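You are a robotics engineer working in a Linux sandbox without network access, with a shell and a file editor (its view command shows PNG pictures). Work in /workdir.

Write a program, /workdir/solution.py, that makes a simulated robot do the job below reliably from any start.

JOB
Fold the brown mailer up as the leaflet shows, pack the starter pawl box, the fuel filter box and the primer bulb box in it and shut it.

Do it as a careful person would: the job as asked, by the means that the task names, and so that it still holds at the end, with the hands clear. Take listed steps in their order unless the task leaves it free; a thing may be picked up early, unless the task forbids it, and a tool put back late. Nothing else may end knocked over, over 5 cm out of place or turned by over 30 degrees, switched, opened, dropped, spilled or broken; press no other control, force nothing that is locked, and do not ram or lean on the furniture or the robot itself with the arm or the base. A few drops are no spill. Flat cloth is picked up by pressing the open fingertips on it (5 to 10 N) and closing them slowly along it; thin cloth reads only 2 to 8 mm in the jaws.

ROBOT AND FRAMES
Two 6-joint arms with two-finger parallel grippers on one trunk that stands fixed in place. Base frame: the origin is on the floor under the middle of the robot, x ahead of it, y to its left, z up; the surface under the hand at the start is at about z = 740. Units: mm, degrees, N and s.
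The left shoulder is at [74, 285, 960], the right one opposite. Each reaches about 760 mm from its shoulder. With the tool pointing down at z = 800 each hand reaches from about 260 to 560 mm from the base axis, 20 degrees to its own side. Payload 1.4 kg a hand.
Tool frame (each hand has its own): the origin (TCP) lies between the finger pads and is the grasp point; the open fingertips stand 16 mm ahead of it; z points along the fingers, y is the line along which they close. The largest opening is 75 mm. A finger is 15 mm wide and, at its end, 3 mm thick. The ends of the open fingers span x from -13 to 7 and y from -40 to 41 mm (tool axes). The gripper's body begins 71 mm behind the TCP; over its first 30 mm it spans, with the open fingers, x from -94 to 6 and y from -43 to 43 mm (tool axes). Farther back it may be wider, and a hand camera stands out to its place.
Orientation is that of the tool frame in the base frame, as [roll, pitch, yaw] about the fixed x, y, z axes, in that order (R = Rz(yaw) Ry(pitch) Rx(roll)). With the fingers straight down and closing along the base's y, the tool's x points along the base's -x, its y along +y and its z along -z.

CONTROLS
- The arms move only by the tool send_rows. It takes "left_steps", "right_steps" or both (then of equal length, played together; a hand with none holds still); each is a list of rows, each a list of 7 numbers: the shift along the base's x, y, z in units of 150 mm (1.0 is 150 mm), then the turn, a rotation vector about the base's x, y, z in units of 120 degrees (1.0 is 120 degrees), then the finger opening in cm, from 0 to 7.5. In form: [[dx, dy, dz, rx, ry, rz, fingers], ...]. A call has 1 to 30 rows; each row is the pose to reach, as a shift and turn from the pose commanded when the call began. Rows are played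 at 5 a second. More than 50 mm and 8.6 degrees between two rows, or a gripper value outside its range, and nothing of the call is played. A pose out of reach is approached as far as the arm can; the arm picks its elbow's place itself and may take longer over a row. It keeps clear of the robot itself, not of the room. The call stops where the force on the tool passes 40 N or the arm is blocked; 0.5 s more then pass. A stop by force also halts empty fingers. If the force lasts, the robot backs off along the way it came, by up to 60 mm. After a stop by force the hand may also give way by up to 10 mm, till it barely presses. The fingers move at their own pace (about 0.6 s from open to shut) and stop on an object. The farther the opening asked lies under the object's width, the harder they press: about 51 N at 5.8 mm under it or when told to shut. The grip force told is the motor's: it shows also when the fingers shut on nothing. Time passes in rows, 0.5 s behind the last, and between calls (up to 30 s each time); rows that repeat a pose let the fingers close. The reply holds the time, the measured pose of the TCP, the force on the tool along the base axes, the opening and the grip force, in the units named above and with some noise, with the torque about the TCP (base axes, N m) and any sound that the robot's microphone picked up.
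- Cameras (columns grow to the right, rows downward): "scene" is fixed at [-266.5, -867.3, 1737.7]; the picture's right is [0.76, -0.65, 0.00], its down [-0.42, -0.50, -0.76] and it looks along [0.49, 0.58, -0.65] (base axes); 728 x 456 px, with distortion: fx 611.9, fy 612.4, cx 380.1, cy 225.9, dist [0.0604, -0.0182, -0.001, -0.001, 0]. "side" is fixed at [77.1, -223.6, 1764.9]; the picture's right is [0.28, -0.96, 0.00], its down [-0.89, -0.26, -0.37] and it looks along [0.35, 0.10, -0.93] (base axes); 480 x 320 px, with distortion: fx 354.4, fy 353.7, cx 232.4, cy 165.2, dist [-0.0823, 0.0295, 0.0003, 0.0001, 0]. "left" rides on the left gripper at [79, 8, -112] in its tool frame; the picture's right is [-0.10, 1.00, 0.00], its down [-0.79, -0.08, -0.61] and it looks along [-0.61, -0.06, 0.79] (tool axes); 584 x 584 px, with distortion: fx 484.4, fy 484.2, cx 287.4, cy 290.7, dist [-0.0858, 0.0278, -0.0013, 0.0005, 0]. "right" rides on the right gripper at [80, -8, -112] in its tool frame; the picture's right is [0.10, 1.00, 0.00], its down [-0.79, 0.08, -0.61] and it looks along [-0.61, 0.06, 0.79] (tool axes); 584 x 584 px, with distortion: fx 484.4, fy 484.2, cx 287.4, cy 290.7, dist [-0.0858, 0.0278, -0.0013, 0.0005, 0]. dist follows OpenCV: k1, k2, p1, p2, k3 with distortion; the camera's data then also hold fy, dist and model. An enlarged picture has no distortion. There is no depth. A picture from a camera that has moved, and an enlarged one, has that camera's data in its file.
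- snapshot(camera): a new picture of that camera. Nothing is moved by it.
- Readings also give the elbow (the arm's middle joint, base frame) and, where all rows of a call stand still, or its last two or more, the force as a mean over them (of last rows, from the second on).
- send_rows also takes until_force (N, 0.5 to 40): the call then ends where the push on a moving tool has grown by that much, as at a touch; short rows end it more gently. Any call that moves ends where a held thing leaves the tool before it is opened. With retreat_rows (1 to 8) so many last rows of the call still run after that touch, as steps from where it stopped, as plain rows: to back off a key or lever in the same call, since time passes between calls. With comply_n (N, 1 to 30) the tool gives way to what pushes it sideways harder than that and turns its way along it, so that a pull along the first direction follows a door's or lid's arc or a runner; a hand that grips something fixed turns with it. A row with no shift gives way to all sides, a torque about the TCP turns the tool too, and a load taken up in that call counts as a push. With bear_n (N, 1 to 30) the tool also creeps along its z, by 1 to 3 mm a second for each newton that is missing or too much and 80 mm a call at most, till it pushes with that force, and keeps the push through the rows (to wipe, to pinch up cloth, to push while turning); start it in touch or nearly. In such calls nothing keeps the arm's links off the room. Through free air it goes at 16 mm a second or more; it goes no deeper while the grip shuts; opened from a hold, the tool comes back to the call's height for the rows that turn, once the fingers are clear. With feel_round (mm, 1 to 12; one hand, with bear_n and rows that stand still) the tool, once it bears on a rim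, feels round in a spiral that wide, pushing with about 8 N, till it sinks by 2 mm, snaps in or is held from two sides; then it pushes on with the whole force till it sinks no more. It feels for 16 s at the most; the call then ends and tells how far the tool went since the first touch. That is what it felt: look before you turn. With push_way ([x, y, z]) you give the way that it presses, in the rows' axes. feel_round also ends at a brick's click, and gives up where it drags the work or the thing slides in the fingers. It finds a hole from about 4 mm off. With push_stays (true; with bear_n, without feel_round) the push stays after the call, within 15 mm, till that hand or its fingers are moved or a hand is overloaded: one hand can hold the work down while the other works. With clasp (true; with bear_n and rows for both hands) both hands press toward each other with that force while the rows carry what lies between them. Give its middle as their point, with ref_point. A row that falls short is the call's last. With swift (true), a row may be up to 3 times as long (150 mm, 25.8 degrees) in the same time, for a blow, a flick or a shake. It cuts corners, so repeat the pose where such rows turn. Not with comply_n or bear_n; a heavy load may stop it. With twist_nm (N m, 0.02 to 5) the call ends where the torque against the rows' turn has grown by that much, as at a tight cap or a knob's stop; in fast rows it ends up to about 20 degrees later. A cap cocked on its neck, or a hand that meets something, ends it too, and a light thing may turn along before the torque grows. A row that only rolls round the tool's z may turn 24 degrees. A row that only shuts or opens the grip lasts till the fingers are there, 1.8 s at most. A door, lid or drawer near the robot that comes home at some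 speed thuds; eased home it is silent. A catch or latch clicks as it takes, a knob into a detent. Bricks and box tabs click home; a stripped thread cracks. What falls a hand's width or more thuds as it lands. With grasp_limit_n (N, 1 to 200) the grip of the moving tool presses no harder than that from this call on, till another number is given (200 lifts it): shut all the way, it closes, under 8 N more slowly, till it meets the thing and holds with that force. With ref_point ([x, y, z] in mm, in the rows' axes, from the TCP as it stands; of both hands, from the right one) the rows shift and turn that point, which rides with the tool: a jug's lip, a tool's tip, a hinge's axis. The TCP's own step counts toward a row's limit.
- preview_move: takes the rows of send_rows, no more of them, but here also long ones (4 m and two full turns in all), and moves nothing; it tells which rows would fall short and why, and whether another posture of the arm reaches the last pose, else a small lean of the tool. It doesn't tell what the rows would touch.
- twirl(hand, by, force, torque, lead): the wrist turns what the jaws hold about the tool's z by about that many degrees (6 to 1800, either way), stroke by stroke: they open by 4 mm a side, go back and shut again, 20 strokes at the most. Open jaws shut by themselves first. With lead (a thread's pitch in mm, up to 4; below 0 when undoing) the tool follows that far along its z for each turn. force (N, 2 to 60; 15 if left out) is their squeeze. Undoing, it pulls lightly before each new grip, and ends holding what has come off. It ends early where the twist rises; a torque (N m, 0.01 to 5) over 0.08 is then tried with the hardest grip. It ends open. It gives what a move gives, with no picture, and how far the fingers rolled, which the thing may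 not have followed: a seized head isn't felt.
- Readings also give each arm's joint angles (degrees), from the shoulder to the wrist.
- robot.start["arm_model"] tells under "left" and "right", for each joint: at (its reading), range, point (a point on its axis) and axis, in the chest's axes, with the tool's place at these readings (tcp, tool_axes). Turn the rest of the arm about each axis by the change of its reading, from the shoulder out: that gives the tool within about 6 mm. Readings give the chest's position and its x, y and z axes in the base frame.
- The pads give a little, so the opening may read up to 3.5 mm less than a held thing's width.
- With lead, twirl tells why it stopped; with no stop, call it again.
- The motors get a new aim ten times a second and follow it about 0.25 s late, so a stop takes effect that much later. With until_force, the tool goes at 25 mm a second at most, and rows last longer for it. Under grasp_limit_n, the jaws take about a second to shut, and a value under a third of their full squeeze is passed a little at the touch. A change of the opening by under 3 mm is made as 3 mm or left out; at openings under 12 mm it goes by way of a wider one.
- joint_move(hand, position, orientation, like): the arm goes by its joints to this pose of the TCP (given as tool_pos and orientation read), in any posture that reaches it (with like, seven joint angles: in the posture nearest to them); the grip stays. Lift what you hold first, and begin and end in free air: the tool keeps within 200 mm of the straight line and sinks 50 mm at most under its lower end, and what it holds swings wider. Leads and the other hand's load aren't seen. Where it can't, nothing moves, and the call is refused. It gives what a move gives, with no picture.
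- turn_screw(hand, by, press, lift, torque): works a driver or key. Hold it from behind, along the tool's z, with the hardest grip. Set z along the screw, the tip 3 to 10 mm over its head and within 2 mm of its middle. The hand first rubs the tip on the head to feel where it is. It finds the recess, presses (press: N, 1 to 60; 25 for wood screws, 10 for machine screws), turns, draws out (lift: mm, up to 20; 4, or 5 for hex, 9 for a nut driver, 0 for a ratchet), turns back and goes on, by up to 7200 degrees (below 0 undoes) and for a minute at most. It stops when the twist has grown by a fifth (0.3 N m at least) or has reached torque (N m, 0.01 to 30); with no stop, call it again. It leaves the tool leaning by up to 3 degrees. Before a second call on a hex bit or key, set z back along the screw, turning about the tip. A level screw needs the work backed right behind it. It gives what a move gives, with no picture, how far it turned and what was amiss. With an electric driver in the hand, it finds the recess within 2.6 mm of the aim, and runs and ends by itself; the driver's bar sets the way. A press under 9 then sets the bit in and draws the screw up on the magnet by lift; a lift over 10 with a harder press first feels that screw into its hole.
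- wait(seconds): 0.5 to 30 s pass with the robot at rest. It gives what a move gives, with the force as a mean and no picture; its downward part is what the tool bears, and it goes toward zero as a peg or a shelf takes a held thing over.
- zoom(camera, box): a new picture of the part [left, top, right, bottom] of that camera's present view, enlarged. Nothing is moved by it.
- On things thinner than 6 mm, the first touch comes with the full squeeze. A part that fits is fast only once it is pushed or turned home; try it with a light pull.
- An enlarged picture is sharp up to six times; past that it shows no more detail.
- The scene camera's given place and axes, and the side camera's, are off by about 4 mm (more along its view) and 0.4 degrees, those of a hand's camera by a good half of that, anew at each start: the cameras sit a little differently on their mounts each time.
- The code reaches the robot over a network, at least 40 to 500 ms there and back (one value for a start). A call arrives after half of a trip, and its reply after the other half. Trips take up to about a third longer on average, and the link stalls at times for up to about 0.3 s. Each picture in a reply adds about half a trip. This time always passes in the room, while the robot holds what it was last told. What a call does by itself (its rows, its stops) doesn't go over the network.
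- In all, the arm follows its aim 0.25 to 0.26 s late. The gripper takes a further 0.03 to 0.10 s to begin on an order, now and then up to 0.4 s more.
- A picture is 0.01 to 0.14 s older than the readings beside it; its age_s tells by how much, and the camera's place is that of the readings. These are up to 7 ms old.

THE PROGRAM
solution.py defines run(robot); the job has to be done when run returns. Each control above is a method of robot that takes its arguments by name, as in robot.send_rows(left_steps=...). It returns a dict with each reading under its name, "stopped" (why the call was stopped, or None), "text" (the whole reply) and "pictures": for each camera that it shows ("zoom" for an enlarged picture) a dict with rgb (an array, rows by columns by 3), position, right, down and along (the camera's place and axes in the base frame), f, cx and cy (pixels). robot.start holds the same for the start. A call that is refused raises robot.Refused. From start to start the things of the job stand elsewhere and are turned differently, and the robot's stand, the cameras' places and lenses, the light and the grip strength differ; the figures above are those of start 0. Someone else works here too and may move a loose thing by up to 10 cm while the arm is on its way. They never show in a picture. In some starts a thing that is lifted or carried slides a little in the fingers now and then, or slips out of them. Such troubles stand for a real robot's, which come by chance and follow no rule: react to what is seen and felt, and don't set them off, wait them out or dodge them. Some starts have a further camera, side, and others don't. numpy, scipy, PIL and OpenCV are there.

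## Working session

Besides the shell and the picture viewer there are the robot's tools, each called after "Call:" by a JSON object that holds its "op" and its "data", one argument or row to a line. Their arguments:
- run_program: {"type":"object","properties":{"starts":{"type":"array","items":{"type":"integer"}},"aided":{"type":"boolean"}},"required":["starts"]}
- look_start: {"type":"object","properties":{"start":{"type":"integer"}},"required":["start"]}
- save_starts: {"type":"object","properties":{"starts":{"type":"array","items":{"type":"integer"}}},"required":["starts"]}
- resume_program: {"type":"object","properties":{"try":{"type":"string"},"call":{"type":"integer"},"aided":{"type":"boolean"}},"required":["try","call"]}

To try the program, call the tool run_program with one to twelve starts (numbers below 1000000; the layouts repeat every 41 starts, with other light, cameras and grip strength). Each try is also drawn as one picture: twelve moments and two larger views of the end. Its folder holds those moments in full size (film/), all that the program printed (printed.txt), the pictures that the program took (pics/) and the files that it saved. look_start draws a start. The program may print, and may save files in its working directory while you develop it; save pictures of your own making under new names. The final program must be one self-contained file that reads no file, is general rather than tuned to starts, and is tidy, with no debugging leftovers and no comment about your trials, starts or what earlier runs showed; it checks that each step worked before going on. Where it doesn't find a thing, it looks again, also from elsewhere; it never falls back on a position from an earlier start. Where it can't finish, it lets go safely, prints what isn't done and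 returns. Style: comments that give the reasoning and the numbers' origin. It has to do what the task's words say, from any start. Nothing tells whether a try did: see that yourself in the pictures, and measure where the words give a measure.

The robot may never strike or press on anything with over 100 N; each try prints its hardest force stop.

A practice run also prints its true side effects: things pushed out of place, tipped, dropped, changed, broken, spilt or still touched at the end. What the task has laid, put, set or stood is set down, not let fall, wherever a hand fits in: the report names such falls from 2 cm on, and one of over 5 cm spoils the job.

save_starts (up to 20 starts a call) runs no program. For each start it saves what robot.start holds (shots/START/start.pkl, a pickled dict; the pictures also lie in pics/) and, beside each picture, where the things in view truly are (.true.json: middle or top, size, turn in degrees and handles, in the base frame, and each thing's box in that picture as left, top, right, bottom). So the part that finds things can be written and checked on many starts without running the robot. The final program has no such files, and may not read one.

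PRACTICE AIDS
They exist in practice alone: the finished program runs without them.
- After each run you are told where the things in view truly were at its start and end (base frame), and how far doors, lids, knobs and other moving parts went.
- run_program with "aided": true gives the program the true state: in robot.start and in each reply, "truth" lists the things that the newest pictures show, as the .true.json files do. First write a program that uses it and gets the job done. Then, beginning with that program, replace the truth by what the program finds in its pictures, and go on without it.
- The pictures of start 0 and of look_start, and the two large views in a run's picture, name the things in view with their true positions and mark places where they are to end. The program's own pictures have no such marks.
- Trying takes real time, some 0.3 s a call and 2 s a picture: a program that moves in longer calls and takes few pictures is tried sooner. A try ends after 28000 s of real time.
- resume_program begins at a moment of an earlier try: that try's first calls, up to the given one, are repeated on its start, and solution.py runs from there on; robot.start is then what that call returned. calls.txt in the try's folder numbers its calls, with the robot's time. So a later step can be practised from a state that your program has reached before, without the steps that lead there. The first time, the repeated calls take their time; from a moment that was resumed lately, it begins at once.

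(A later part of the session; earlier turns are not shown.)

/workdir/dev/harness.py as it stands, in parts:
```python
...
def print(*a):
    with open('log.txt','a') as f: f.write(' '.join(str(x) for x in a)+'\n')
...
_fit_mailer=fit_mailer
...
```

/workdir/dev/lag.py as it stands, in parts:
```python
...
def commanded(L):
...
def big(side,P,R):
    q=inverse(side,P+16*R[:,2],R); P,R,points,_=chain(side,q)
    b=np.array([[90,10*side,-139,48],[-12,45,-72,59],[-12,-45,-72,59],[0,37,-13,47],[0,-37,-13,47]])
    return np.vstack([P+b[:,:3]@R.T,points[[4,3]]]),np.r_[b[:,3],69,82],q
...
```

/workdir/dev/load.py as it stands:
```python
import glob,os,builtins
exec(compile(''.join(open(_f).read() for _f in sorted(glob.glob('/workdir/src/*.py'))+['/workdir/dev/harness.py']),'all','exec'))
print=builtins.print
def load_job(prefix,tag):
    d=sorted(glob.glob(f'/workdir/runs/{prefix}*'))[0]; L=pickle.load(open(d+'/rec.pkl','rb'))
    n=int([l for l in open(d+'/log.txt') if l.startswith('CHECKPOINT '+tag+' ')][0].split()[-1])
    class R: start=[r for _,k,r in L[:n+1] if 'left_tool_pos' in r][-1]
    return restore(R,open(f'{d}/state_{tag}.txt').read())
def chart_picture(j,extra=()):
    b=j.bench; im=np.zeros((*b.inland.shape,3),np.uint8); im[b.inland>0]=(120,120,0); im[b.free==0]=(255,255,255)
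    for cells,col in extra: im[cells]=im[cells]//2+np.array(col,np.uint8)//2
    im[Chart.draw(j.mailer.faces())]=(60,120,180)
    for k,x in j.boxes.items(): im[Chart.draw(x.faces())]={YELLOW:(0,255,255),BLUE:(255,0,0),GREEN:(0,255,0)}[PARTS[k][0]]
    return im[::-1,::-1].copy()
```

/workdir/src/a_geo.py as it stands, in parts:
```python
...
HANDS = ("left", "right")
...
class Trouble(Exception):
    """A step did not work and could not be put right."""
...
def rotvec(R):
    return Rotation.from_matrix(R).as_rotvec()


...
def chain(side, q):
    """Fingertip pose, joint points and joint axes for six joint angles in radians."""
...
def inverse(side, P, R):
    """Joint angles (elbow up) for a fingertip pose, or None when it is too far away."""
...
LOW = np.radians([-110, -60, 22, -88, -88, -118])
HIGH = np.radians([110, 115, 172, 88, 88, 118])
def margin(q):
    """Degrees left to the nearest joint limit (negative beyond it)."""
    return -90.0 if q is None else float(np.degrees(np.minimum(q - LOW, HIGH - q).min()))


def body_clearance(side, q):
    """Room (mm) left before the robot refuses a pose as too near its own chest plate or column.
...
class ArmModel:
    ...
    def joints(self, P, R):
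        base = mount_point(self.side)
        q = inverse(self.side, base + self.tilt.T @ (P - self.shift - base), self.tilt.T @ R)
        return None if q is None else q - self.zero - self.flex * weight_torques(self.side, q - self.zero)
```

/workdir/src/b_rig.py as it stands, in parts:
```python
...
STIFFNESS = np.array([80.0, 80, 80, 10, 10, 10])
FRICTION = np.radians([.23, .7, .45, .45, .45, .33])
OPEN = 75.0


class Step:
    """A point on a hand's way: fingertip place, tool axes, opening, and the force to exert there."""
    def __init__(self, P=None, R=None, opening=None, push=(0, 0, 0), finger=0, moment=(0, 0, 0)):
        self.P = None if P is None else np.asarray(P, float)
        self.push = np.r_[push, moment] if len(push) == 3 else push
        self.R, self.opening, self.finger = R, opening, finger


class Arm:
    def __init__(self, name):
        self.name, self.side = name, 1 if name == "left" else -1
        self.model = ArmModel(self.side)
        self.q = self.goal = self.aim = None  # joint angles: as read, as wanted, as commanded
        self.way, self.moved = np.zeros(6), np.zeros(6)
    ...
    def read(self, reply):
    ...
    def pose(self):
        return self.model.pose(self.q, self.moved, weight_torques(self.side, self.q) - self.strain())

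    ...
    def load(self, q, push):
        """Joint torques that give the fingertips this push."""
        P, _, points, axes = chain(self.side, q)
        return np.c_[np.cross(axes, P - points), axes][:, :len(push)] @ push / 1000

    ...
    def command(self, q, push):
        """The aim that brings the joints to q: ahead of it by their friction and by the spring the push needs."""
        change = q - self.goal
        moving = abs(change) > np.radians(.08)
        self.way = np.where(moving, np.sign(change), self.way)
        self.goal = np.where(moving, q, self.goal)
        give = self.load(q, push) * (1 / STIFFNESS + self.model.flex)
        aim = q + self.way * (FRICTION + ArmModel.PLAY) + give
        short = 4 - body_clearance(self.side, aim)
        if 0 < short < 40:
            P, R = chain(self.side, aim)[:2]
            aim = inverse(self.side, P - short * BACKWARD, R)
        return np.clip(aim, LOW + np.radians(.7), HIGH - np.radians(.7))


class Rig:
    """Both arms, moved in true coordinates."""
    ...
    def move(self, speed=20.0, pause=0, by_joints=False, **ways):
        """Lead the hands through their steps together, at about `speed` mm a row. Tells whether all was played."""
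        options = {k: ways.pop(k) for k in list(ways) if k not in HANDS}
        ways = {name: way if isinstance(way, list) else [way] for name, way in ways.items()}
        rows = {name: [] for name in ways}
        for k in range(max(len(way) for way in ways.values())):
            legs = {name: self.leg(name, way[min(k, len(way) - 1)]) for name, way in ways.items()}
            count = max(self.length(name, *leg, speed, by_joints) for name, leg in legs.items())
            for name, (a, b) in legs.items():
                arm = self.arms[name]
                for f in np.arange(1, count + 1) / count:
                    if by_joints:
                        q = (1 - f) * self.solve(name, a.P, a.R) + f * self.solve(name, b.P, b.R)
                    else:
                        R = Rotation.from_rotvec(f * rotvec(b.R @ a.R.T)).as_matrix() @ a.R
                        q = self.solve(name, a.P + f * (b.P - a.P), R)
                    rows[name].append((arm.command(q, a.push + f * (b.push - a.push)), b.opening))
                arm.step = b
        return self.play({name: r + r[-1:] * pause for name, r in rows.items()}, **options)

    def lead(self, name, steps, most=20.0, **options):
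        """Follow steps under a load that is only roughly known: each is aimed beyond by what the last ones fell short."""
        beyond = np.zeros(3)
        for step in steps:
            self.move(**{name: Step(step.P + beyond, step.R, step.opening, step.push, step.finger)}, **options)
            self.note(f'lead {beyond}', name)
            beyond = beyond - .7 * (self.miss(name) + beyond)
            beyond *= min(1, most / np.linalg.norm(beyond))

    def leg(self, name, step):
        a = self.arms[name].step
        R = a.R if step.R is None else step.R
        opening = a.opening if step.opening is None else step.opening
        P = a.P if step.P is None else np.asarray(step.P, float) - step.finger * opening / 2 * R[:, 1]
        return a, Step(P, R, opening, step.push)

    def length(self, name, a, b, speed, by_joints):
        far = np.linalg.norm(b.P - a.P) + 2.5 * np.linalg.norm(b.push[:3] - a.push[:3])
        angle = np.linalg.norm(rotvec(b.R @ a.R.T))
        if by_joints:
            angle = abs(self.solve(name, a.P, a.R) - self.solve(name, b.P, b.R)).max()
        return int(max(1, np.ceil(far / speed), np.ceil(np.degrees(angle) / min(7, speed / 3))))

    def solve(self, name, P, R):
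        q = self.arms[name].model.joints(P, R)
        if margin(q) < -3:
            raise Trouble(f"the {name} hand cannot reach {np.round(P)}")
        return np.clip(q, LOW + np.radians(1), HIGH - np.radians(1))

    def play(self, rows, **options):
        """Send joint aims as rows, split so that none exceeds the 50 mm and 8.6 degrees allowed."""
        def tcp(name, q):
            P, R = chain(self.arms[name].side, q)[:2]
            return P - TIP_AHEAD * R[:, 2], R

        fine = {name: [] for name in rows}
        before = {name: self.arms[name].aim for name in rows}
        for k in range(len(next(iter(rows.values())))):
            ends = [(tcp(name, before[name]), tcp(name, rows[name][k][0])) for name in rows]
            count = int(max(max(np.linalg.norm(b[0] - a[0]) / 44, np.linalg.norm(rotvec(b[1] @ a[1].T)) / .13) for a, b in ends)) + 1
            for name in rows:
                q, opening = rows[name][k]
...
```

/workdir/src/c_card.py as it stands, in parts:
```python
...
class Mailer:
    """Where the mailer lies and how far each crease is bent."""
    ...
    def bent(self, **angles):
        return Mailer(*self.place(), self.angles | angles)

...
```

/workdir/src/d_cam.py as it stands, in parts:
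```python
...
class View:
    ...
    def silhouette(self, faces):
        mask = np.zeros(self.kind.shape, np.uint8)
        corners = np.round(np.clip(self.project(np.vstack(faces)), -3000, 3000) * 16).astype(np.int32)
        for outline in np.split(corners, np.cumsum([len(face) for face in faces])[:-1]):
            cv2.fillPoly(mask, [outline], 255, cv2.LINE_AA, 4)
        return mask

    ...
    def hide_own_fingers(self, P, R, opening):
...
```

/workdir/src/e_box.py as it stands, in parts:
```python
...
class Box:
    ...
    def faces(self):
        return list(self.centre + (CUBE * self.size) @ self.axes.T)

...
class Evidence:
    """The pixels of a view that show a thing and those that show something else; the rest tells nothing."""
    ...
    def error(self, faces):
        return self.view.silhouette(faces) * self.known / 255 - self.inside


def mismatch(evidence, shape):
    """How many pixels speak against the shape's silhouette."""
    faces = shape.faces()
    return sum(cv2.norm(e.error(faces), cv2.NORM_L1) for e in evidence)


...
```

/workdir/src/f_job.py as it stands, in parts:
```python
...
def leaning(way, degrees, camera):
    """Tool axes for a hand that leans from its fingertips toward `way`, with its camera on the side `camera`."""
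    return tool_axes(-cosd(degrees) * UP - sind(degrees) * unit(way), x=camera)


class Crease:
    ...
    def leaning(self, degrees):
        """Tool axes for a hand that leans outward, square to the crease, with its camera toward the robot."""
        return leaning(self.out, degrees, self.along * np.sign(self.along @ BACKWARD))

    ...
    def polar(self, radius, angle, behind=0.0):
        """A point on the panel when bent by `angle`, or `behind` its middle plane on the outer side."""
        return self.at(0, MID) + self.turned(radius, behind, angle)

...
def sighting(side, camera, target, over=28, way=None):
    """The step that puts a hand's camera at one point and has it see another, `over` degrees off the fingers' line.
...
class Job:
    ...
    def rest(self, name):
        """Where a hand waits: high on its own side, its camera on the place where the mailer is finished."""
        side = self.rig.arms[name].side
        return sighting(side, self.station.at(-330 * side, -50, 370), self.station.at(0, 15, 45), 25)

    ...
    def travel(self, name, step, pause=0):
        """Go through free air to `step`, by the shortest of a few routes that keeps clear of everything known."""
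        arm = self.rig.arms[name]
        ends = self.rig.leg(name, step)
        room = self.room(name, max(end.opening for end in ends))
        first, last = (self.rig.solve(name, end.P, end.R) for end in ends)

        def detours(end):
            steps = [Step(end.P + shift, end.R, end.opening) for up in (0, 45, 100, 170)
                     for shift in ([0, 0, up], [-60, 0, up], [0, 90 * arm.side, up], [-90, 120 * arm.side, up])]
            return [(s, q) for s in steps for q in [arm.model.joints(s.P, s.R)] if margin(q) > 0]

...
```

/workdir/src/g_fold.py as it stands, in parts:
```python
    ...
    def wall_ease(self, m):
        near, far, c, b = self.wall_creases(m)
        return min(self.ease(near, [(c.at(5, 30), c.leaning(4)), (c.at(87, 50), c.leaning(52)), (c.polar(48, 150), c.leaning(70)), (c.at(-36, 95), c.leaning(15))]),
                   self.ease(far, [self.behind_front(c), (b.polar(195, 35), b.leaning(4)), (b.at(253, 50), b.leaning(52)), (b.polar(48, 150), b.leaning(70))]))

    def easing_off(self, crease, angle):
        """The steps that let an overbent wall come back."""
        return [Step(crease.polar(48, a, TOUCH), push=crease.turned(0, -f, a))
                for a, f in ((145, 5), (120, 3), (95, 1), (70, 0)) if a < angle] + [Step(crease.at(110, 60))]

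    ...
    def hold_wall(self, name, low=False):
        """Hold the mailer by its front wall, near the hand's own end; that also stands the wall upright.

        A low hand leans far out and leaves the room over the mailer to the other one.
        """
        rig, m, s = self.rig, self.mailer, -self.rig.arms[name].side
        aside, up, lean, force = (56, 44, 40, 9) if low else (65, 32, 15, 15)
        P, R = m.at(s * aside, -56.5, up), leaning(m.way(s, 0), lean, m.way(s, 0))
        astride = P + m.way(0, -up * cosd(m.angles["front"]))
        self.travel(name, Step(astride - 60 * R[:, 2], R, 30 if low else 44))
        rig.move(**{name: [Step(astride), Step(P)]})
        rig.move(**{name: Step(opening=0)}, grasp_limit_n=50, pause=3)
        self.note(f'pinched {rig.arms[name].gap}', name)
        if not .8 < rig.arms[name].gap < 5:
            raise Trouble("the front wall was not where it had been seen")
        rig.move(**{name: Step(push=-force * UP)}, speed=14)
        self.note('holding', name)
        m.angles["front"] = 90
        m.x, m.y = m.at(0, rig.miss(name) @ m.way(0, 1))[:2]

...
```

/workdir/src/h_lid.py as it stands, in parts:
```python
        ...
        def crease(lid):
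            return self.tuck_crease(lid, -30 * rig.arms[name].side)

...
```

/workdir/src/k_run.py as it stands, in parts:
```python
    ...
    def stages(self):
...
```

```bash
cd /workdir && grep -E "^(OBS|STAGE)" runs/087_start45/log.txt | cut -c1-260
```

```text
STAGE 0 finding the mailer and the boxes clock 0.0
STAGE 1 raising the front and back walls clock 90.3
OBS 94 t0 [ 319.5   -4.3 -166.4] moved [-50.5 -34.3  20.6] err [ 0.5  0.7 -0.4] fit 0.022 cpu 0.1
OBS 103 t0 [ 350.8   21.2 -179.4] moved [-19.2  -8.8   7.6] err [ 0.8  0.2 -0.4] fit 0.024 cpu 0.1
OBS 138 t0 [ 350.7   20.7 -179.3] moved [-0.1 -0.5  0.1] err [ 0.7 -0.3 -0.3] fit 0.025 cpu 0.3 front 69/66 back 1/-0 lid -2/-0
OBS 174 t0 [ 350.6   21.2 -179.2] moved [-0.1  0.5  0.1] err [ 0.6  0.2 -0.2] fit 0.028 cpu 0.3 front 67/66 back 58/56 lid -5/-0
OBS 190 t0 [ 349.5   25.2 -179.4] moved [-1.1  4.  -0.2] err [-0.5  1.2 -0.4] fit 0.028 cpu 0.2 front 89/89 back 86/86 lid -1/0
STAGE 2 folding in the left ears clock 365.4
OBS 206 t0 [ 389.7   11.2 -103.2] moved [-2.   4.  -0.5] err [ 0.7  1.2 -0.2] fit 0.033 cpu 0.3 front 88/nan back 85/nan lid -2/0 backearL -8/-8 frontearL -15/-15
OBS 219 t0 [402.4   0.8 -90.4] moved [-2.6  0.8 -0.4] err [ 0.4  0.8 -0.4] fit 0.029 cpu 0.3 front 87/nan back 83/nan lid -1/1 backearL -9/-8 frontearL -14/-15
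OBS 254 t0 [401.2   0.  -90.7] moved [-3.1 -0.8 -0.3] err [ 0.2  1.  -0.7] fit 0.034 cpu 0.5 front 90/nan back 71/nan lid -1/nan backearL 89/87 frontearL -0/96
OBS 256 t0 [401.1  -0.1 -90.7] moved [-0.1 -0.1  0.1] err [ 0.1  0.9 -0.7] fit 0.033 cpu 0.4 front 90/nan back 71/nan lid -0/nan backearL 88/87 frontearL 60/96
OBS 264 t0 [399.3   0.2 -91.2] moved [-1.6  0.3 -0.6] err [ 0.3  0.2 -0.2] fit 0.033 cpu 0.2 front 90/nan back 71/nan lid -1/nan backearL 88/87 frontearL 61/96
STAGE 3 folding in the right ears clock 484.4
OBS 299 t0 [398.4  -0.1 -91. ] moved [-1.2 -0.3  0.3] err [1.4 0.9 0. ] fit 0.029 cpu 0.4 front 90/nan back 69/nan lid 1/nan backearR 86/86 frontearR 60/96 frontearL 61/96
STAGE 4 folding the right side wall clock 545.0
OBS 339 t0 [397.    3.7 -90.3] moved [-1.2  1.1  0.6] err [-0.   1.7 -0.3] fit 0.034 cpu 0.3 front 91/nan back 87/nan lid 2/1 outerR 90/90 topR 90/87 innerR 90/92 frontearL 61/96
STAGE 5 folding the left side wall clock 617.7
OBS 376 t0 [393.7  -0.8 -90.5] moved [-1.1 -1.3 -0.2] err [0.7 1.2 0.5] fit 0.046 cpu 0.4 front 92/nan back 88/nan lid 2/1 outerL 91/90 topL 90/93 innerL 90/86
STAGE 6 packing the starter pawl box clock 683.4
STAGE 7 packing the fuel filter box clock 718.7
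STAGE 8 packing the primer bulb box clock 752.0
STAGE 9 bending the lid's right wing clock 784.4
OBS 464 t0 [395.3  -0.4 -90.3] moved [-2.   0.5  0.3] err [ 0.3  0.6 -0.3] fit 0.056 cpu 0.1 lid 1/-1 wingR 88/88
STAGE 10 bending the lid's left wing clock 830.6
OBS 492 t0 [393.5  -1.  -90.9] moved [-0.6 -0.7 -0.6] err [ 0.5 -0.   0.1] fit 0.061 cpu 0.1 lid 1/nan wingL 86/88
STAGE 11 shutting the lid clock 876.6
OBS 536 t0 [386.5  -3.4 -91.2] moved [-6.1 -2.4 -0.3] err [ 0.5  1.6 -0.2] fit 0.061 cpu 0.2 back 91/nan lid 90/nan tuck 90/nan
```

```bash
cd /workdir && cat dev/lag.py; python3 dev/lag.py 087_start45 | tail -30; grep -m1 "While" runs/087_start46/log.txt
```

```text
import pickle,numpy as np,sys,glob
exec(open('/workdir/dev/load.py').read())
np.set_printoptions(precision=1,suppress=True)
def commanded(L):
    cmd={}
    for i,(n,k,r) in enumerate(L):
        if n=='joint_move': cmd[k['hand']]=np.array(k['position']),Rotation.from_euler('xyz',k['orientation'],degrees=True).as_matrix()
        if n=='send_rows':
            for h in HANDS:
                if h+'_steps' in k:
                    x=np.array(k[h+'_steps'][-1]); P,R=cmd[h]; cmd[h]=P+150*x[:3],Rotation.from_rotvec(np.radians(120*x[3:6])).as_matrix()@R
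            if len(cmd)==2: yield i,r,dict(cmd)
            if r['stopped']: return
def big(side,P,R):
    q=inverse(side,P+16*R[:,2],R); P,R,points,_=chain(side,q)
    b=np.array([[90,10*side,-139,48],[-12,45,-72,59],[-12,-45,-72,59],[0,37,-13,47],[0,-37,-13,47]])
    return np.vstack([P+b[:,:3]@R.T,points[[4,3]]]),np.r_[b[:,3],69,82],q
if __name__=='__main__':
  for d in sorted(glob.glob(f'/workdir/runs/{sys.argv[1]}*')):
    L=pickle.load(open(d+'/rec.pkl','rb')); rows=[]; near=[]
    for i,r,cmd in commanded(L):
        B={}
        for h,s in zip(HANDS,(1,-1)):
            P,R=cmd[h]; Rm=Rotation.from_euler('xyz',r[h+'_orientation'],degrees=True).as_matrix(); B[h]=big(s,P,R)
            qm=inverse(s,np.array(r[h+'_tool_pos'])+16*Rm[:,2],Rm)
            rows.append((np.linalg.norm(P-r[h+'_tool_pos']),np.degrees(np.linalg.norm(rotvec(R@Rm.T))),i,h[0],np.degrees(B[h][2]-qm),bool(r['stopped'])))
        D=np.linalg.norm(B['left'][0][:,None]-B['right'][0],axis=2)-B['left'][1][:,None]-B['right'][1]
        near.append((round(D.min()),i,tuple(map(int,np.unravel_index(D.argmin(),D.shape))),'reach' in r['text']))
    rows=[x for x in rows if not x[5]]
    print(d[-2:],*[f'{x[0]:.0f}mm {x[1]:.0f}deg @{x[2]}{x[3]} {x[4]}' for x in sorted(rows,key=lambda x:-x[0])[:1]],'|',[n for n in sorted(near)[:4]])
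45 99mm 20deg @114l [ -3.9  -2.5  -2.9  -9.6 -14.   -4.5] | [(-64, 184, (4, 3), False), (-63, 110, (4, 1), False), (-61, 183, (4, 3), False), (-49, 168, (2, 3), False)]
While raising the front and back walls: a move was stopped: stopped in row 1 (left hand): the arm was blocked (hand on something outside); the commanded pose is now the measured one.
```

```bash
cd /workdir && python3 dev/lag.py 087_start | cut -c1-90; python3 - <<'E'
import sys
sys.argv=['x','zzz']
exec(open('dev/lag.py').read().replace("__main__","no"))
for s in (46,45,52,42):
    L=pickle.load(open(f'runs/087_start{s}/rec.pkl','rb')); rows=[]
    for i,r,cmd in commanded(L):
        for h,sd in zip(HANDS,(1,-1)):
            P,R=cmd[h]; Rm=Rotation.from_euler('xyz',r[h+'_orientation'],degrees=True).as_matrix()
            qm=inverse(sd,np.array(r[h+'_tool_pos'])+16*Rm[:,2],Rm); q=big(sd,P,R)[2]
            d=np.linalg.norm(P-r[h+'_tool_pos'])
            if d>72: print(s,i,h,round(d),np.degrees(q-qm),r['stopped'] and r['stopped'][:30])
E
```

```text
42 102mm 21deg @111l [ -4.1  -2.5  -2.7 -10.4 -14.1  -4.6] | [(-71, 179, (4, 3), False), (
43 102mm 19deg @111l [ -4.5  -2.4  -2.6  -7.6 -14.8  -4.2] | [(-75, 108, (4, 1), False), (
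45 99mm 20deg @114l [ -3.9  -2.5  -2.9  -9.6 -14.   -4.5] | [(-64, 184, (4, 3), False), (-
46 105mm 21deg @107l [ -3.7  -2.9  -2.8 -10.7 -13.2  -4.1] | [(-48, 106, (4, 1), False), (
47 97mm 16deg @120r [  0.3   6.7   2.1   2.7 -12.8  -2.8] | [(-72, 122, (4, 1), False), (-
49 93mm 17deg @119r [ 4.9 -1.9 -1.7 -3.6 15.8  4.6] | [(-66, 115, (2, 3), False), (-59, 19
51 97mm 17deg @140r [ 5.4 -2.1 -0.9 -2.9 16.2  4.8] | [(-70, 135, (2, 3), False), (-59, 22
52 104mm 21deg @101r [ 4.2 -2.5 -2.7 -8.9 15.1  4.2] | [(-68, 171, (4, 3), False), (-65, 1
46 102 right 91 [  0.9   6.7   1.9  -2.5 -14.   -2.6] None
46 103 right 91 [  1.    6.7   1.9  -2.5 -14.   -2.6] None
46 104 right 91 [  1.    6.7   1.9  -2.5 -14.   -2.6] None
46 105 right 91 [  1.    6.7   1.9  -2.5 -14.   -2.6] None
46 106 left 83 [ -3.6   0.5  -2.  -11.2 -11.6  -3.8] None
46 106 right 91 [  1.    6.8   1.7  -2.2 -14.1  -2.7] None
46 107 left 105 [ -3.7  -2.9  -2.8 -10.7 -13.2  -4.1] None
46 107 right 91 [  1.    6.8   1.7  -2.2 -14.1  -2.7] None
46 108 left 117 [ -3.7  -2.8  -3.4 -12.4 -15.1  -5.4] stopped in row 1 (left hand): 
46 108 right 98 [  1.6   7.    1.9  -3.4 -16.3  -3.2] stopped in row 1 (left hand): 
45 107 right 86 [  1.    6.    2.3  -1.4 -14.1  -2.5] None
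45 108 right 86 [  1.    6.    2.3  -1.4 -14.1  -2.5] None
45 109 right 86 [  1.    6.    2.4  -1.5 -14.1  -2.3] None
45 110 left 77 [ -3.5   1.   -2.1 -10.4 -11.7  -3.7] None
45 110 right 86 [  1.    6.    2.3  -1.4 -14.1  -2.4] None
45 111 left 93 [ -3.5  -2.3  -2.4  -9.5 -13.3  -3.9] None
45 111 right 86 [  1.    6.    2.3  -1.4 -14.1  -2.4] None
45 112 left 96 [ -3.7  -2.6  -2.6  -9.6 -13.9  -4.1] None
45 112 right 86 [  1.    6.    2.3  -1.4 -14.1  -2.4] None
45 113 left 99 [ -3.7  -2.5  -2.8  -9.6 -14.3  -4.3] None
45 113 right 86 [  1.    6.    2.4  -1.5 -14.2  -2.4] None
45 114 left 99 [ -3.9  -2.5  -2.9  -9.6 -14.   -4.5] None
45 114 right 86 [  1.    6.    2.4  -1.5 -14.2  -2.4] None
45 115 left 99 [ -3.8  -2.2  -3.2  -9.3 -14.2  -4.2] None
45 115 right 86 [  1.    6.    2.4  -1.5 -14.2  -2.4] None
45 116 left 97 [ -3.8  -2.1  -2.9  -9.7 -13.9  -4.4] None
45 116 right 86 [  1.    6.    2.4  -1.5 -14.2  -2.4] None
45 117 left 95 [ -3.7  -2.1  -2.2 -10.7 -13.6  -4.4] None
45 117 right 86 [  1.    6.    2.3  -1.6 -14.2  -2.4] None
45 118 left 94 [ -3.7  -1.6  -2.8  -9.9 -13.3  -4.5] None
45 118 right 86 [  1.    6.    2.3  -1.6 -14.2  -2.4] None
45 119 left 90 [ -3.7  -1.4  -2.3 -10.6 -12.8  -4.2] None
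45 119 right 86 [  1.    6.    2.3  -1.6 -14.2  -2.4] None
45 120 right 86 [  1.    6.    2.2  -1.3 -14.2  -2.4] None
45 121 right 86 [  1.    6.    2.2  -1.3 -14.2  -2.4] None
45 122 right 86 [  1.    6.    2.2  -1.3 -14.2  -2.4] None
45 123 right 86 [  1.    6.    2.2  -1.3 -14.2  -2.4] None
45 124 right 86 [  1.    6.    2.2  -1.3 -14.2  -2.4] None
45 125 right 86 [  1.    6.    2.2  -1.3 -14.2  -2.4] None
45 126 right 86 [  1.    6.    2.2  -1.3 -14.2  -2.4] None
45 127 right 86 [  1.    6.    2.2  -1.3 -14.2  -2.4] None
45 128 right 86 [  1.    6.    2.2  -1.3 -14.2  -2.4] None
45 129 right 86 [  1.    6.    2.2  -1.3 -14.2  -2.4] None
45 130 right 86 [  1.    6.    2.2  -1.3 -14.2  -2.4] None
45 131 right 86 [  1.    6.    2.2  -1.3 -14.2  -2.4] None
45 132 right 86 [  1.    6.    2.2  -1.3 -14.2  -2.4] None
45 133 right 86 [  1.    6.    2.2  -1.3 -14.2  -2.4] None
45 330 right 84 [0.2 5.2 3.7 5.9 1.  0.4] None
45 333 right 78 [-0.   5.5  3.8  4.6  1.2 -0.2] None
45 367 left 77 [ 0.2  5.1  3.3  5.2 -1.2 -0.1] None
45 370 left 74 [ 0.3  5.6  4.   3.  -0.9  0.3] None
45 507 right 75 [ 0.9  3.7  2.6  8.4 -2.2  1.3] None
45 508 right 78 [ 1.   3.7  2.8  8.9 -1.6  1.4] None
52 94 left 95 [-1.1  6.6  2.6 -1.6 14.3  2.6] None
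52 95 left 95 [-1.   6.6  2.6 -1.6 14.3  2.6] None
52 96 left 95 [-1.   6.6  2.6 -1.6 14.3  2.6] None
52 97 left 95 [-1.   6.6  2.6 -1.6 14.3  2.6] None
52 98 left 95 [-1.1  6.6  2.6 -1.6 14.3  2.6] None
52 98 right 78 [ 4.   0.9 -1.6 -9.  12.7  3.6] None
52 99 left 95 [-1.1  6.6  2.5 -1.6 14.3  2.6] None
52 99 right 98 [ 3.9 -2.5 -2.6 -8.  14.3  3.7] None
52 100 left 95 [-1.1  6.6  2.5 -1.6 14.3  2.6] None
52 100 right 101 [ 4.1 -2.2 -2.6 -9.  14.7  4. ] None
52 101 left 95 [-1.1  6.7  2.3 -1.3 14.4  2.8] None
52 101 right 104 [ 4.2 -2.5 -2.7 -8.9 15.1  4.2] None
52 102 left 95 [-1.1  6.7  2.3 -1.3 14.4  2.8] None
52 102 right 103 [ 4.3 -2.3 -2.9 -8.5 15.   4.2] None
52 103 left 95 [-1.1  6.6  2.4 -1.5 14.4  2.7] None
52 103 right 102 [ 4.5 -2.1 -2.9 -8.3 14.8  4.3] None
52 104 left 95 [-1.1  6.6  2.4 -1.5 14.4  2.7] None
52 104 right 100 [ 4.3 -2.  -2.4 -8.7 14.8  4.4] None
52 105 left 95 [-1.1  6.6  2.5 -1.5 14.4  2.7] None
52 105 right 98 [ 4.4 -1.8 -2.3 -8.7 14.4  4.4] None
52 106 left 95 [-1.1  6.6  2.5 -1.5 14.4  2.7] None
52 106 right 94 [ 4.4 -1.4 -2.2 -8.7 14.   4.2] None
52 107 left 95 [-1.1  6.6  2.4 -1.3 14.4  2.7] None
52 108 left 95 [-1.2  6.6  2.4 -1.4 14.4  2.7] None
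52 109 left 95 [-1.2  6.6  2.4 -1.4 14.4  2.6] None
52 110 left 95 [-1.2  6.6  2.5 -1.5 14.4  2.6] None
52 111 left 95 [-1.2  6.6  2.5 -1.5 14.4  2.6] None
52 112 left 95 [-1.2  6.6  2.5 -1.5 14.4  2.6] None
52 113 left 95 [-1.2  6.6  2.5 -1.5 14.4  2.6] None
52 114 left 95 [-1.3  6.7  2.3 -1.3 14.4  2.7] None
52 115 left 95 [-1.3  6.6  2.4 -1.4 14.4  2.6] None
52 116 left 95 [-1.5  6.7  2.4 -1.5 14.4  2.5] None
52 117 left 95 [-1.5  6.7  2.3 -1.5 14.4  2.5] None
52 118 left 95 [-1.5  6.6  2.4 -1.5 14.4  2.5] None
52 119 left 95 [-1.5  6.6  2.4 -1.5 14.4  2.5] None
52 120 left 95 [-1.5  6.6  2.4 -1.5 14.4  2.5] None
52 318 right 100 [-0.2  6.1  3.9  7.7  0.9 -0.2] None
52 321 right 86 [-0.3  5.6  3.6  6.7  0.6 -0.5] None
52 352 left 85 [ 0.2  5.8  3.9  4.8 -1.6 -0. ] None
52 355 left 78 [ 0.3  5.4  3.9  4.3 -1.4  0.3] None
52 498 right 74 [ 0.4  3.3  2.8  8.  -2.7  0.8] None
52 499 right 85 [ 0.6  3.6  3.2  9.6 -2.4  1.1] None
52 500 right 87 [ 0.6  3.6  3.2 10.2 -2.   1.2] None
42 104 right 88 [  1.4   6.4   2.4  -4.2 -14.   -2.1] None
42 105 right 88 [  1.5   6.4   2.3  -4.1 -14.1  -2.1] None
42 106 right 88 [  1.5   6.4   2.3  -4.1 -14.1  -2.1] None
42 107 left 82 [ -3.8   0.7  -2.2 -10.8 -11.9  -4.1] None
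42 107 right 88 [  1.5   6.4   2.4  -4.1 -14.1  -2.1] None
42 108 left 97 [ -3.9  -2.8  -2.4  -9.7 -13.3  -4.2] None
42 108 right 88 [  1.5   6.4   2.4  -4.3 -14.1  -2.1] None
42 109 left 100 [ -3.9  -2.6  -2.6 -10.  -13.9  -4.4] None
42 109 right 88 [  1.5   6.4   2.4  -4.3 -14.1  -2.1] None
42 110 left 102 [ -4.   -2.4  -2.8 -10.2 -14.2  -4.5] None
42 110 right 88 [  1.5   6.4   2.4  -4.3 -14.1  -2.1] None
42 111 left 102 [ -4.1  -2.5  -2.7 -10.4 -14.1  -4.6] None
42 111 right 88 [  1.5   6.4   2.4  -4.3 -14.1  -2.1] None
42 112 left 102 [ -4.2  -2.   -3.2 -10.  -13.8  -4.7] None
42 112 right 88 [  1.5   6.4   2.5  -4.3 -14.1  -2. ] None
42 113 left 98 [ -3.9  -1.8  -2.5 -11.1 -13.8  -4.5] None
42 113 right 88 [  1.5   6.4   2.5  -4.3 -14.1  -2. ] None
42 114 left 96 [ -3.9  -1.5  -2.3 -11.3 -13.6  -4.3] None
42 114 right 88 [  1.5   6.4   2.5  -4.3 -14.1  -2. ] None
42 115 right 88 [  1.5   6.5   2.3  -4.  -14.2  -2.1] None
42 116 right 88 [  1.5   6.4   2.3  -4.  -14.2  -2.1] None
42 117 right 88 [  1.5   6.4   2.3  -4.  -14.2  -2.1] None
42 118 right 88 [  1.5   6.4   2.3  -4.  -14.2  -2.1] None
42 119 right 88 [  1.5   6.4   2.3  -4.  -14.2  -2.1] None
42 120 right 88 [  1.5   6.4   2.4  -4.2 -14.2  -2.1] None
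42 121 right 88 [  1.5   6.4   2.4  -4.  -14.3  -2.1] None
42 122 right 88 [  1.5   6.4   2.4  -4.  -14.3  -2.1] None
42 123 right 88 [  1.5   6.4   2.4  -4.  -14.3  -2.1] None
42 124 right 88 [  1.5   6.4   2.4  -4.  -14.3  -2.1] None
42 125 right 88 [  1.5   6.4   2.4  -4.  -14.3  -2.1] None
42 126 right 88 [  1.5   6.4   2.4  -4.  -14.3  -2.1] None
42 127 right 88 [  1.5   6.4   2.4  -4.  -14.3  -2.1] None
42 128 right 88 [  1.5   6.3   2.5  -4.2 -14.3  -2. ] None
42 356 right 77 [0.1 5.  3.6 4.7 1.7 0. ] None
42 359 right 75 [-0.   5.5  3.8  3.9  1.5  0.1] None
42 391 left 73 [-0.1  5.3  3.1  4.2 -1.9 -0.4] None
42 517 right 75 [ 0.9  3.5  2.7  8.5 -1.8  1.3] None
42 539 right 73 [ 0.8  3.8  2.7  7.4 -2.1  1.4] None
42 540 right 76 [ 0.8  3.9  2.9  8.  -1.7  1.6] None
42 561 right 75 [ 0.7  3.7  2.8  7.9 -2.3  1.2] None
42 562 right 78 [ 0.8  3.6  3.1  8.3 -1.9  1.5] None
```

```bash
cd /workdir && cp -r src bak/src_1520 && python3 - <<'E'
import re
def sub(f,a,b,n=1):
    s=open(f).read(); assert a in s,(f,a); open(f,'w').write(s.replace(a,b,n))
f='src/b_rig.py'
sub(f,'''        give = self.load(q, push) * (1 / STIFFNESS + self.model.flex)
        aim =''','''        give = self.load(q, push) * (1 / STIFFNESS + self.model.flex)
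        give *= MOST_LAG / max(MOST_LAG, np.linalg.norm(chain(self.side, q + give)[0] - chain(self.side, q)[0]))
        aim =''')
sub(f,'''OPEN = 75.0
''','''MOST_LAG = 92.0  # the robot takes an arm for blocked when it trails its aim by some 105 mm
OPEN = 75.0
''')
s=open(f).read()
a=s.index('        rows = {name: [] for name in ways}\n        for k in range(max'); b=s.index('    def lead(')
s=s[:a]+'''        rows, last = {name: [] for name in ways}, {name: self.arms[name].step for name in ways}
        for k in range(max(len(way) for way in ways.values())):
            legs = {name: (last[name], way[min(k, len(way) - 1)].after(last[name])) for name, way in ways.items()}
            count = max(self.length(name, *leg, speed, by_joints) for name, leg in legs.items())
            for name, (a, b) in legs.items():
                for f in np.arange(1, count + 1) / count:
                    if by_joints:
                        q = (1 - f) * self.solve(name, a.P, a.R) + f * self.solve(name, b.P, b.R)
                    else:
                        q = self.solve(name, a.P + f * (b.P - a.P), Rotation.from_rotvec(f * rotvec(b.R @ a.R.T)).as_matrix() @ a.R)
                    rows[name].append((q, a.push + f * (b.push - a.push), b.opening))
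                last[name] = b
        for name, planned in rows.items():
            arm = self.arms[name]
            aims = [(arm.command(q, push), opening) for q, push, opening in planned]
            rows[name], arm.step = aims + aims[-1:] * pause, last[name]
        return self.play(rows, **options)

'''+s[b:]
a=s.index('    def leg(self'); b=s.index('    def length(')
s=s[:a]+s[b:]
s=s.replace('''        self.R, self.opening, self.finger = R, opening, finger
''','''        self.R, self.opening, self.finger = R, opening, finger

    def after(self, last):
        """This step in full: what it leaves out stays as in the last, and a place given for one finger becomes the middle's."""
        R = last.R if self.R is None else self.R
        opening = last.opening if self.opening is None else self.opening
        return Step(last.P if self.P is None else self.P - self.finger * opening / 2 * R[:, 1], R, opening, self.push)
''')
a=s.index('    def solve(self'); b=s.index('    def play(')
s=s[:a]+'''    def solve(self, name, P, R):
        """Joint angles for a pose. Just beyond the arm's range the fingertips still go to P, and the hand leans a little."""
        arm = self.arms[name]
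        q = arm.model.joints(P, R)
        if margin(q) >= 1:
            return q

        def errors(q):
            at, axes = arm.model.pose(q)
            return np.r_[at - P, np.degrees(rotvec(axes @ R.T)) / 5]

        bounds = LOW + np.radians(1), HIGH - np.radians(1)
        fit = least_squares(errors, np.clip(arm.q if q is None else q, *bounds), bounds=bounds, ftol=1e-4)
        if np.linalg.norm(fit.fun) > 3:
            raise Trouble(f"the {name} hand cannot reach {np.round(P)}")
        return fit.x

'''+s[b:]
open(f,'w').write(s)
sub('src/f_job.py','ends = self.rig.leg(name, step)','ends = arm.step, step.after(arm.step)')
f='src/g_fold.py'
sub(f,"if a < angle] + [Step(crease.at(110, 60))]","if a < angle] + [Step(crease.at(100, 60), crease.leaning(52))]")
sub(f,"(c.at(87, 50), c.leaning(52)), (c.polar(48, 150)","(c.at(100, 50), c.leaning(52)), (c.polar(48, 70), c.leaning(70)), (c.polar(48, 150)")
sub(f,"else (65, 32, 15, 15)","else (65, 32, 22, 15)")
E
grep -n "\.leg(" src/*.py dev/*.py | head
cat > dev/xrange.py <<'E'
# xrange.py run tag first last : dry run with the mailer put elsewhere; reports soft-IK use and least body room
import sys
exec(open('/workdir/dev/load.py').read())
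np.set_printoptions(precision=1,suppress=True)
def trial(x,y,yaw,first,last,run='087_start45',tag='s1'):
    j=load_job(run,tag); j.mailer=Mailer(x,y,yaw,j.mailer.angles); j.station=Mailer(x,y,yaw); rig=j.rig; worst={}; cur=['']
    def play(rows,**o):
        for n,r in rows.items():
            a=rig.arms[n]; a.aim,a.opening=r[-1]; a.q=a.goal.copy(); a.gap=max(a.opening,9 if o.get('grasp_limit_n')==200 else 2)
        rig.heard.append('click'); return True
    rig.play=play; rig.wait=lambda s:None; rig.settle=lambda *a,**k:None; rig.miss=lambda n:np.zeros(3); rig.reply={'left_grip_force':0,'right_grip_force':0}
    Job.note=Rig.note=Job.log=lambda *a:None; j.observe=lambda *a,**k:j.mailer.angles
    oc=Arm.command
    def command(a,q,push):
        st=sys._getframe(2); names=[]
        while st: names.append(st.f_code.co_name); st=st.f_back
        fn=[n for n in names if n not in('move','lead','<listcomp>','travel','trial','<module>','park')][0]
        aim=q+a.load(q,push)*(1/STIFFNESS+a.model.flex)
        w=worst.setdefault(fn,[99,99]); w[0]=min(w[0],margin(aim)); w[1]=min(w[1],body_clearance(a.side,aim)); return oc(a,q,push)
    Arm.command=command
    for n in HANDS: a=rig.arms[n]; s=j.rest(n); a.step=s; a.q=a.goal=a.aim=rig.solve(n,s.P,s.R)
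    for k,(what,stage) in enumerate(j.stages()):
        if first<=k<=last and not 6<=k<=8:
            try: stage()
            except Trouble as t: worst[what]=str(t); break
    Arm.command=oc
    return {k:v if isinstance(v,str) else tuple(int(round(z)) for z in v) for k,v in worst.items() if isinstance(v,str) or v[0]<2 or v[1]<6}
if __name__=='__main__':
    for x in (365,380,395,410,425): print(x,trial(x,0,-90,2,11))
    for y,yaw in ((40,-90),(-40,-90),(0,-100),(0,-80)): print(y,yaw,trial(395,y,yaw,2,11))
E
python3 dev/xrange.py
```

```text
365 {'lock_side': (42, -16), 'shutting the lid': 'the lid flap stands at -1 degrees'}
380 {'lock_side': (44, -2), 'shutting the lid': 'the lid flap stands at -1 degrees'}
395 {'shutting the lid': 'the lid flap stands at -1 degrees'}
410 {'catch_tuck': (1, 99), 'shutting the lid': 'the lid flap stands at -1 degrees'}
425 {'catch_tuck': (1, 99), 'shutting the lid': 'the lid flap stands at -1 degrees'}
40 -90 {'fold_side': (2, 62), 'shutting the lid': 'the lid flap stands at -1 degrees'}
-40 -90 {'catch_tuck': (1, 99), 'shutting the lid': 'the lid flap stands at -1 degrees'}
0 -100 {'hold_wall': (1, 58), 'fold_ear': (1, 10), 'fold_ears': (1, 99), 'look': (1, 95), 'raise_side': (1, -2), 'lock_side': (47, 0), 'fold_side': (1, 99), 'fold_wing': (1, 65), 'bend_wing': (1, 99), 'fold_tuck': (1, 33), 'catch_tuck': (1, 99), 'shutting the lid': 'the lid flap stands at -1 degrees'}
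0 -80 {'raise_side': (9, 3), 'shutting the lid': 'the lid flap stands at -1 degrees'}all:353: RuntimeWarning: divide by zero encountered in scalar divide
```

```bash
cd /workdir && cat > /tmp/t.py <<'E'
exec(open('/workdir/dev/load.py').read())
np.set_printoptions(precision=1,suppress=True)
st=Mailer(398,0,-90)
def views(v,u=330,z=370,tv=15):
    out=[]
    for side in (1,-1):
        s=sighting(side,st.at(-u*side,v,z),st.at(0,tv,45),25)
        V=object.__new__(View); V.K=np.array([[484,0,287],[0,484,290],[0,0,1.]]); V.dist=np.array([-.0858,.0278,0,0,0]); V.kind=np.zeros((584,584),np.uint8); V.hidden=V.kind>0
        V.C=s.P+s.R@[80,8*side,-128]; V.R=s.R@np.array([[-.1*side,1,0],[-.79,-.08*side,-.61],[-.61,-.06*side,.79]]).T
        V.hide_own_fingers(s.P,s.R,75); out.append((V,margin(inverse(side,s.P,s.R)),body_clearance(side,inverse(side,s.P,s.R))))
    return out
def diff(vs,a,b): return [int((abs(V.silhouette(a.faces()).astype(int)-V.silhouette(b.faces()))*~V.hidden).sum()/255) for V,_,_ in vs]
base=st.bent(front=88,back=86,**{w+'ear'+t:-12 for w in('front','back') for t in'RL'})
ears=base.bent(**{w+'ear'+t:90 for w in('front','back') for t in'RL'})
done=ears.bent(**{w+t:90 for w in('outer','top','inner') for t in'RL'})
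for v in(-50,-20,0,20,40):
    vs=views(v); print(v,[(round(m),round(b)) for _,m,b in vs],'area',diff(vs,base,Mailer(-5000,0,0)),
     'fe',diff(vs,base,base.bent(frontearL=90)),'be',diff(vs,base,base.bent(backearL=90)),'F',diff(vs,ears,ears.bent(front=78)),'B',diff(vs,ears,ears.bent(back=76,lid=10)),
     'inner',diff(vs,done,done.bent(innerL=60)),'wing',diff(vs,done,done.bent(wingL=20)),'lid',diff(vs,done.bent(lid=90,tuck=90),done.bent(lid=80,tuck=90)))
E
python3 /tmp/t.py
```

```text
-50 [(8, 227), (8, 227)] area [58125, 58268] fe [1208, 274] be [2407, 238] F [2180, 2178] B [3852, 3860] inner [0, 0] wing [2432, 1016] lid [697, 697]
-20 [(5, 241), (5, 241)] area [56300, 56440] fe [1583, 191] be [2176, 203] F [2109, 2109] B [4089, 4107] inner [0, 0] wing [2558, 1061] lid [741, 741]
0 [(2, 250), (2, 250)] area [54712, 54847] fe [1784, 191] be [1969, 164] F [2047, 2047] B [4257, 4282] inner [0, 0] wing [2448, 1086] lid [771, 771]
20 [(0, 260), (0, 260)] area [52778, 52877] fe [1966, 216] be [1726, 105] F [1992, 1992] B [4421, 4488] inner [0, 0] wing [1929, 1102] lid [768, 768]
40 [(-4, 271), (-4, 271)] area [50387, 50435] fe [2133, 252] be [1459, 55] F [1901, 1901] B [4810, 4935] inner [0, 0] wing [1346, 1108] lid [813, 813]
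```

```bash
cd /workdir && cat > dev/obs.py <<'E'
exec(open('/workdir/dev/load.py').read())
np.set_printoptions(precision=1,suppress=True)
def evid(o):
    out=[]
    for C,R,K,dist,z in o['ev']:
        V=object.__new__(View); V.C,V.R,V.K,V.dist=C,R,K,dist; a=np.frombuffer(zlib.decompress(z),np.uint8).reshape(584,584); V.kind=a; V.hidden=a>9
        out.append(Evidence(V,a==2,a==1))
    return out
def errpic(ev,m):
    ims=[]
    for e in ev:
        er=e.error(m.faces()); im=np.zeros((584,584,3),np.uint8); im[e.known>0]=60; im[e.inside>0]=140; im[er>.5]=(0,0,255); im[er<-.5]=(0,255,0); ims.append(im[:450])
    return np.hstack(ims)
def truth_of(o): return Mailer(*o['truth'][0],o['prior'][1]|o['truth'][1])
E
cat > /tmp/t.py <<'E'
exec(open('/workdir/dev/obs.py').read())
O=pickle.load(open('runs/087_start45/obs.pkl','rb')); o=[o for o in O if o['call']==254][0]; ev=evid(o)
m=_fit_mailer(ev,Mailer(*o['prior'][0],o['prior'][1]),o['flaps']); print(m.fit,m.angles)
for a in (-12,0,30,60,88,96): print(a,mismatch(ev,m.bent(frontearL=a)))
cv2.imwrite('/tmp/a.png',np.vstack([errpic(ev,m),errpic(ev,m.bent(frontearL=96))]))
E
python3 /tmp/t.py
```

```text
0.033854313 {'floor': 0.0, 'front': np.float64(90.00676104290534), 'back': np.float64(70.78980659787398), 'lid': np.float64(-0.7306400387229715), 'tuck': 0.0, 'outerR': 0.0, 'topR': 0.0, 'innerR': 0.0, 'backearR': -12, 'frontearR': -12, 'wingR': 0.0, 'outerL': 0.0, 'topL': 0.0, 'innerL': 0.0, 'backearL': np.float64(88.92191864325268), 'frontearL': np.float64(-0.1143221869451555), 'wingL': 0.0}
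-12 5164.227455346845
0 4001.33725759387
30 3923.8117665713653
60 3916.9725508531556
88 3920.9137269975618
96 3919.8862760635093
```

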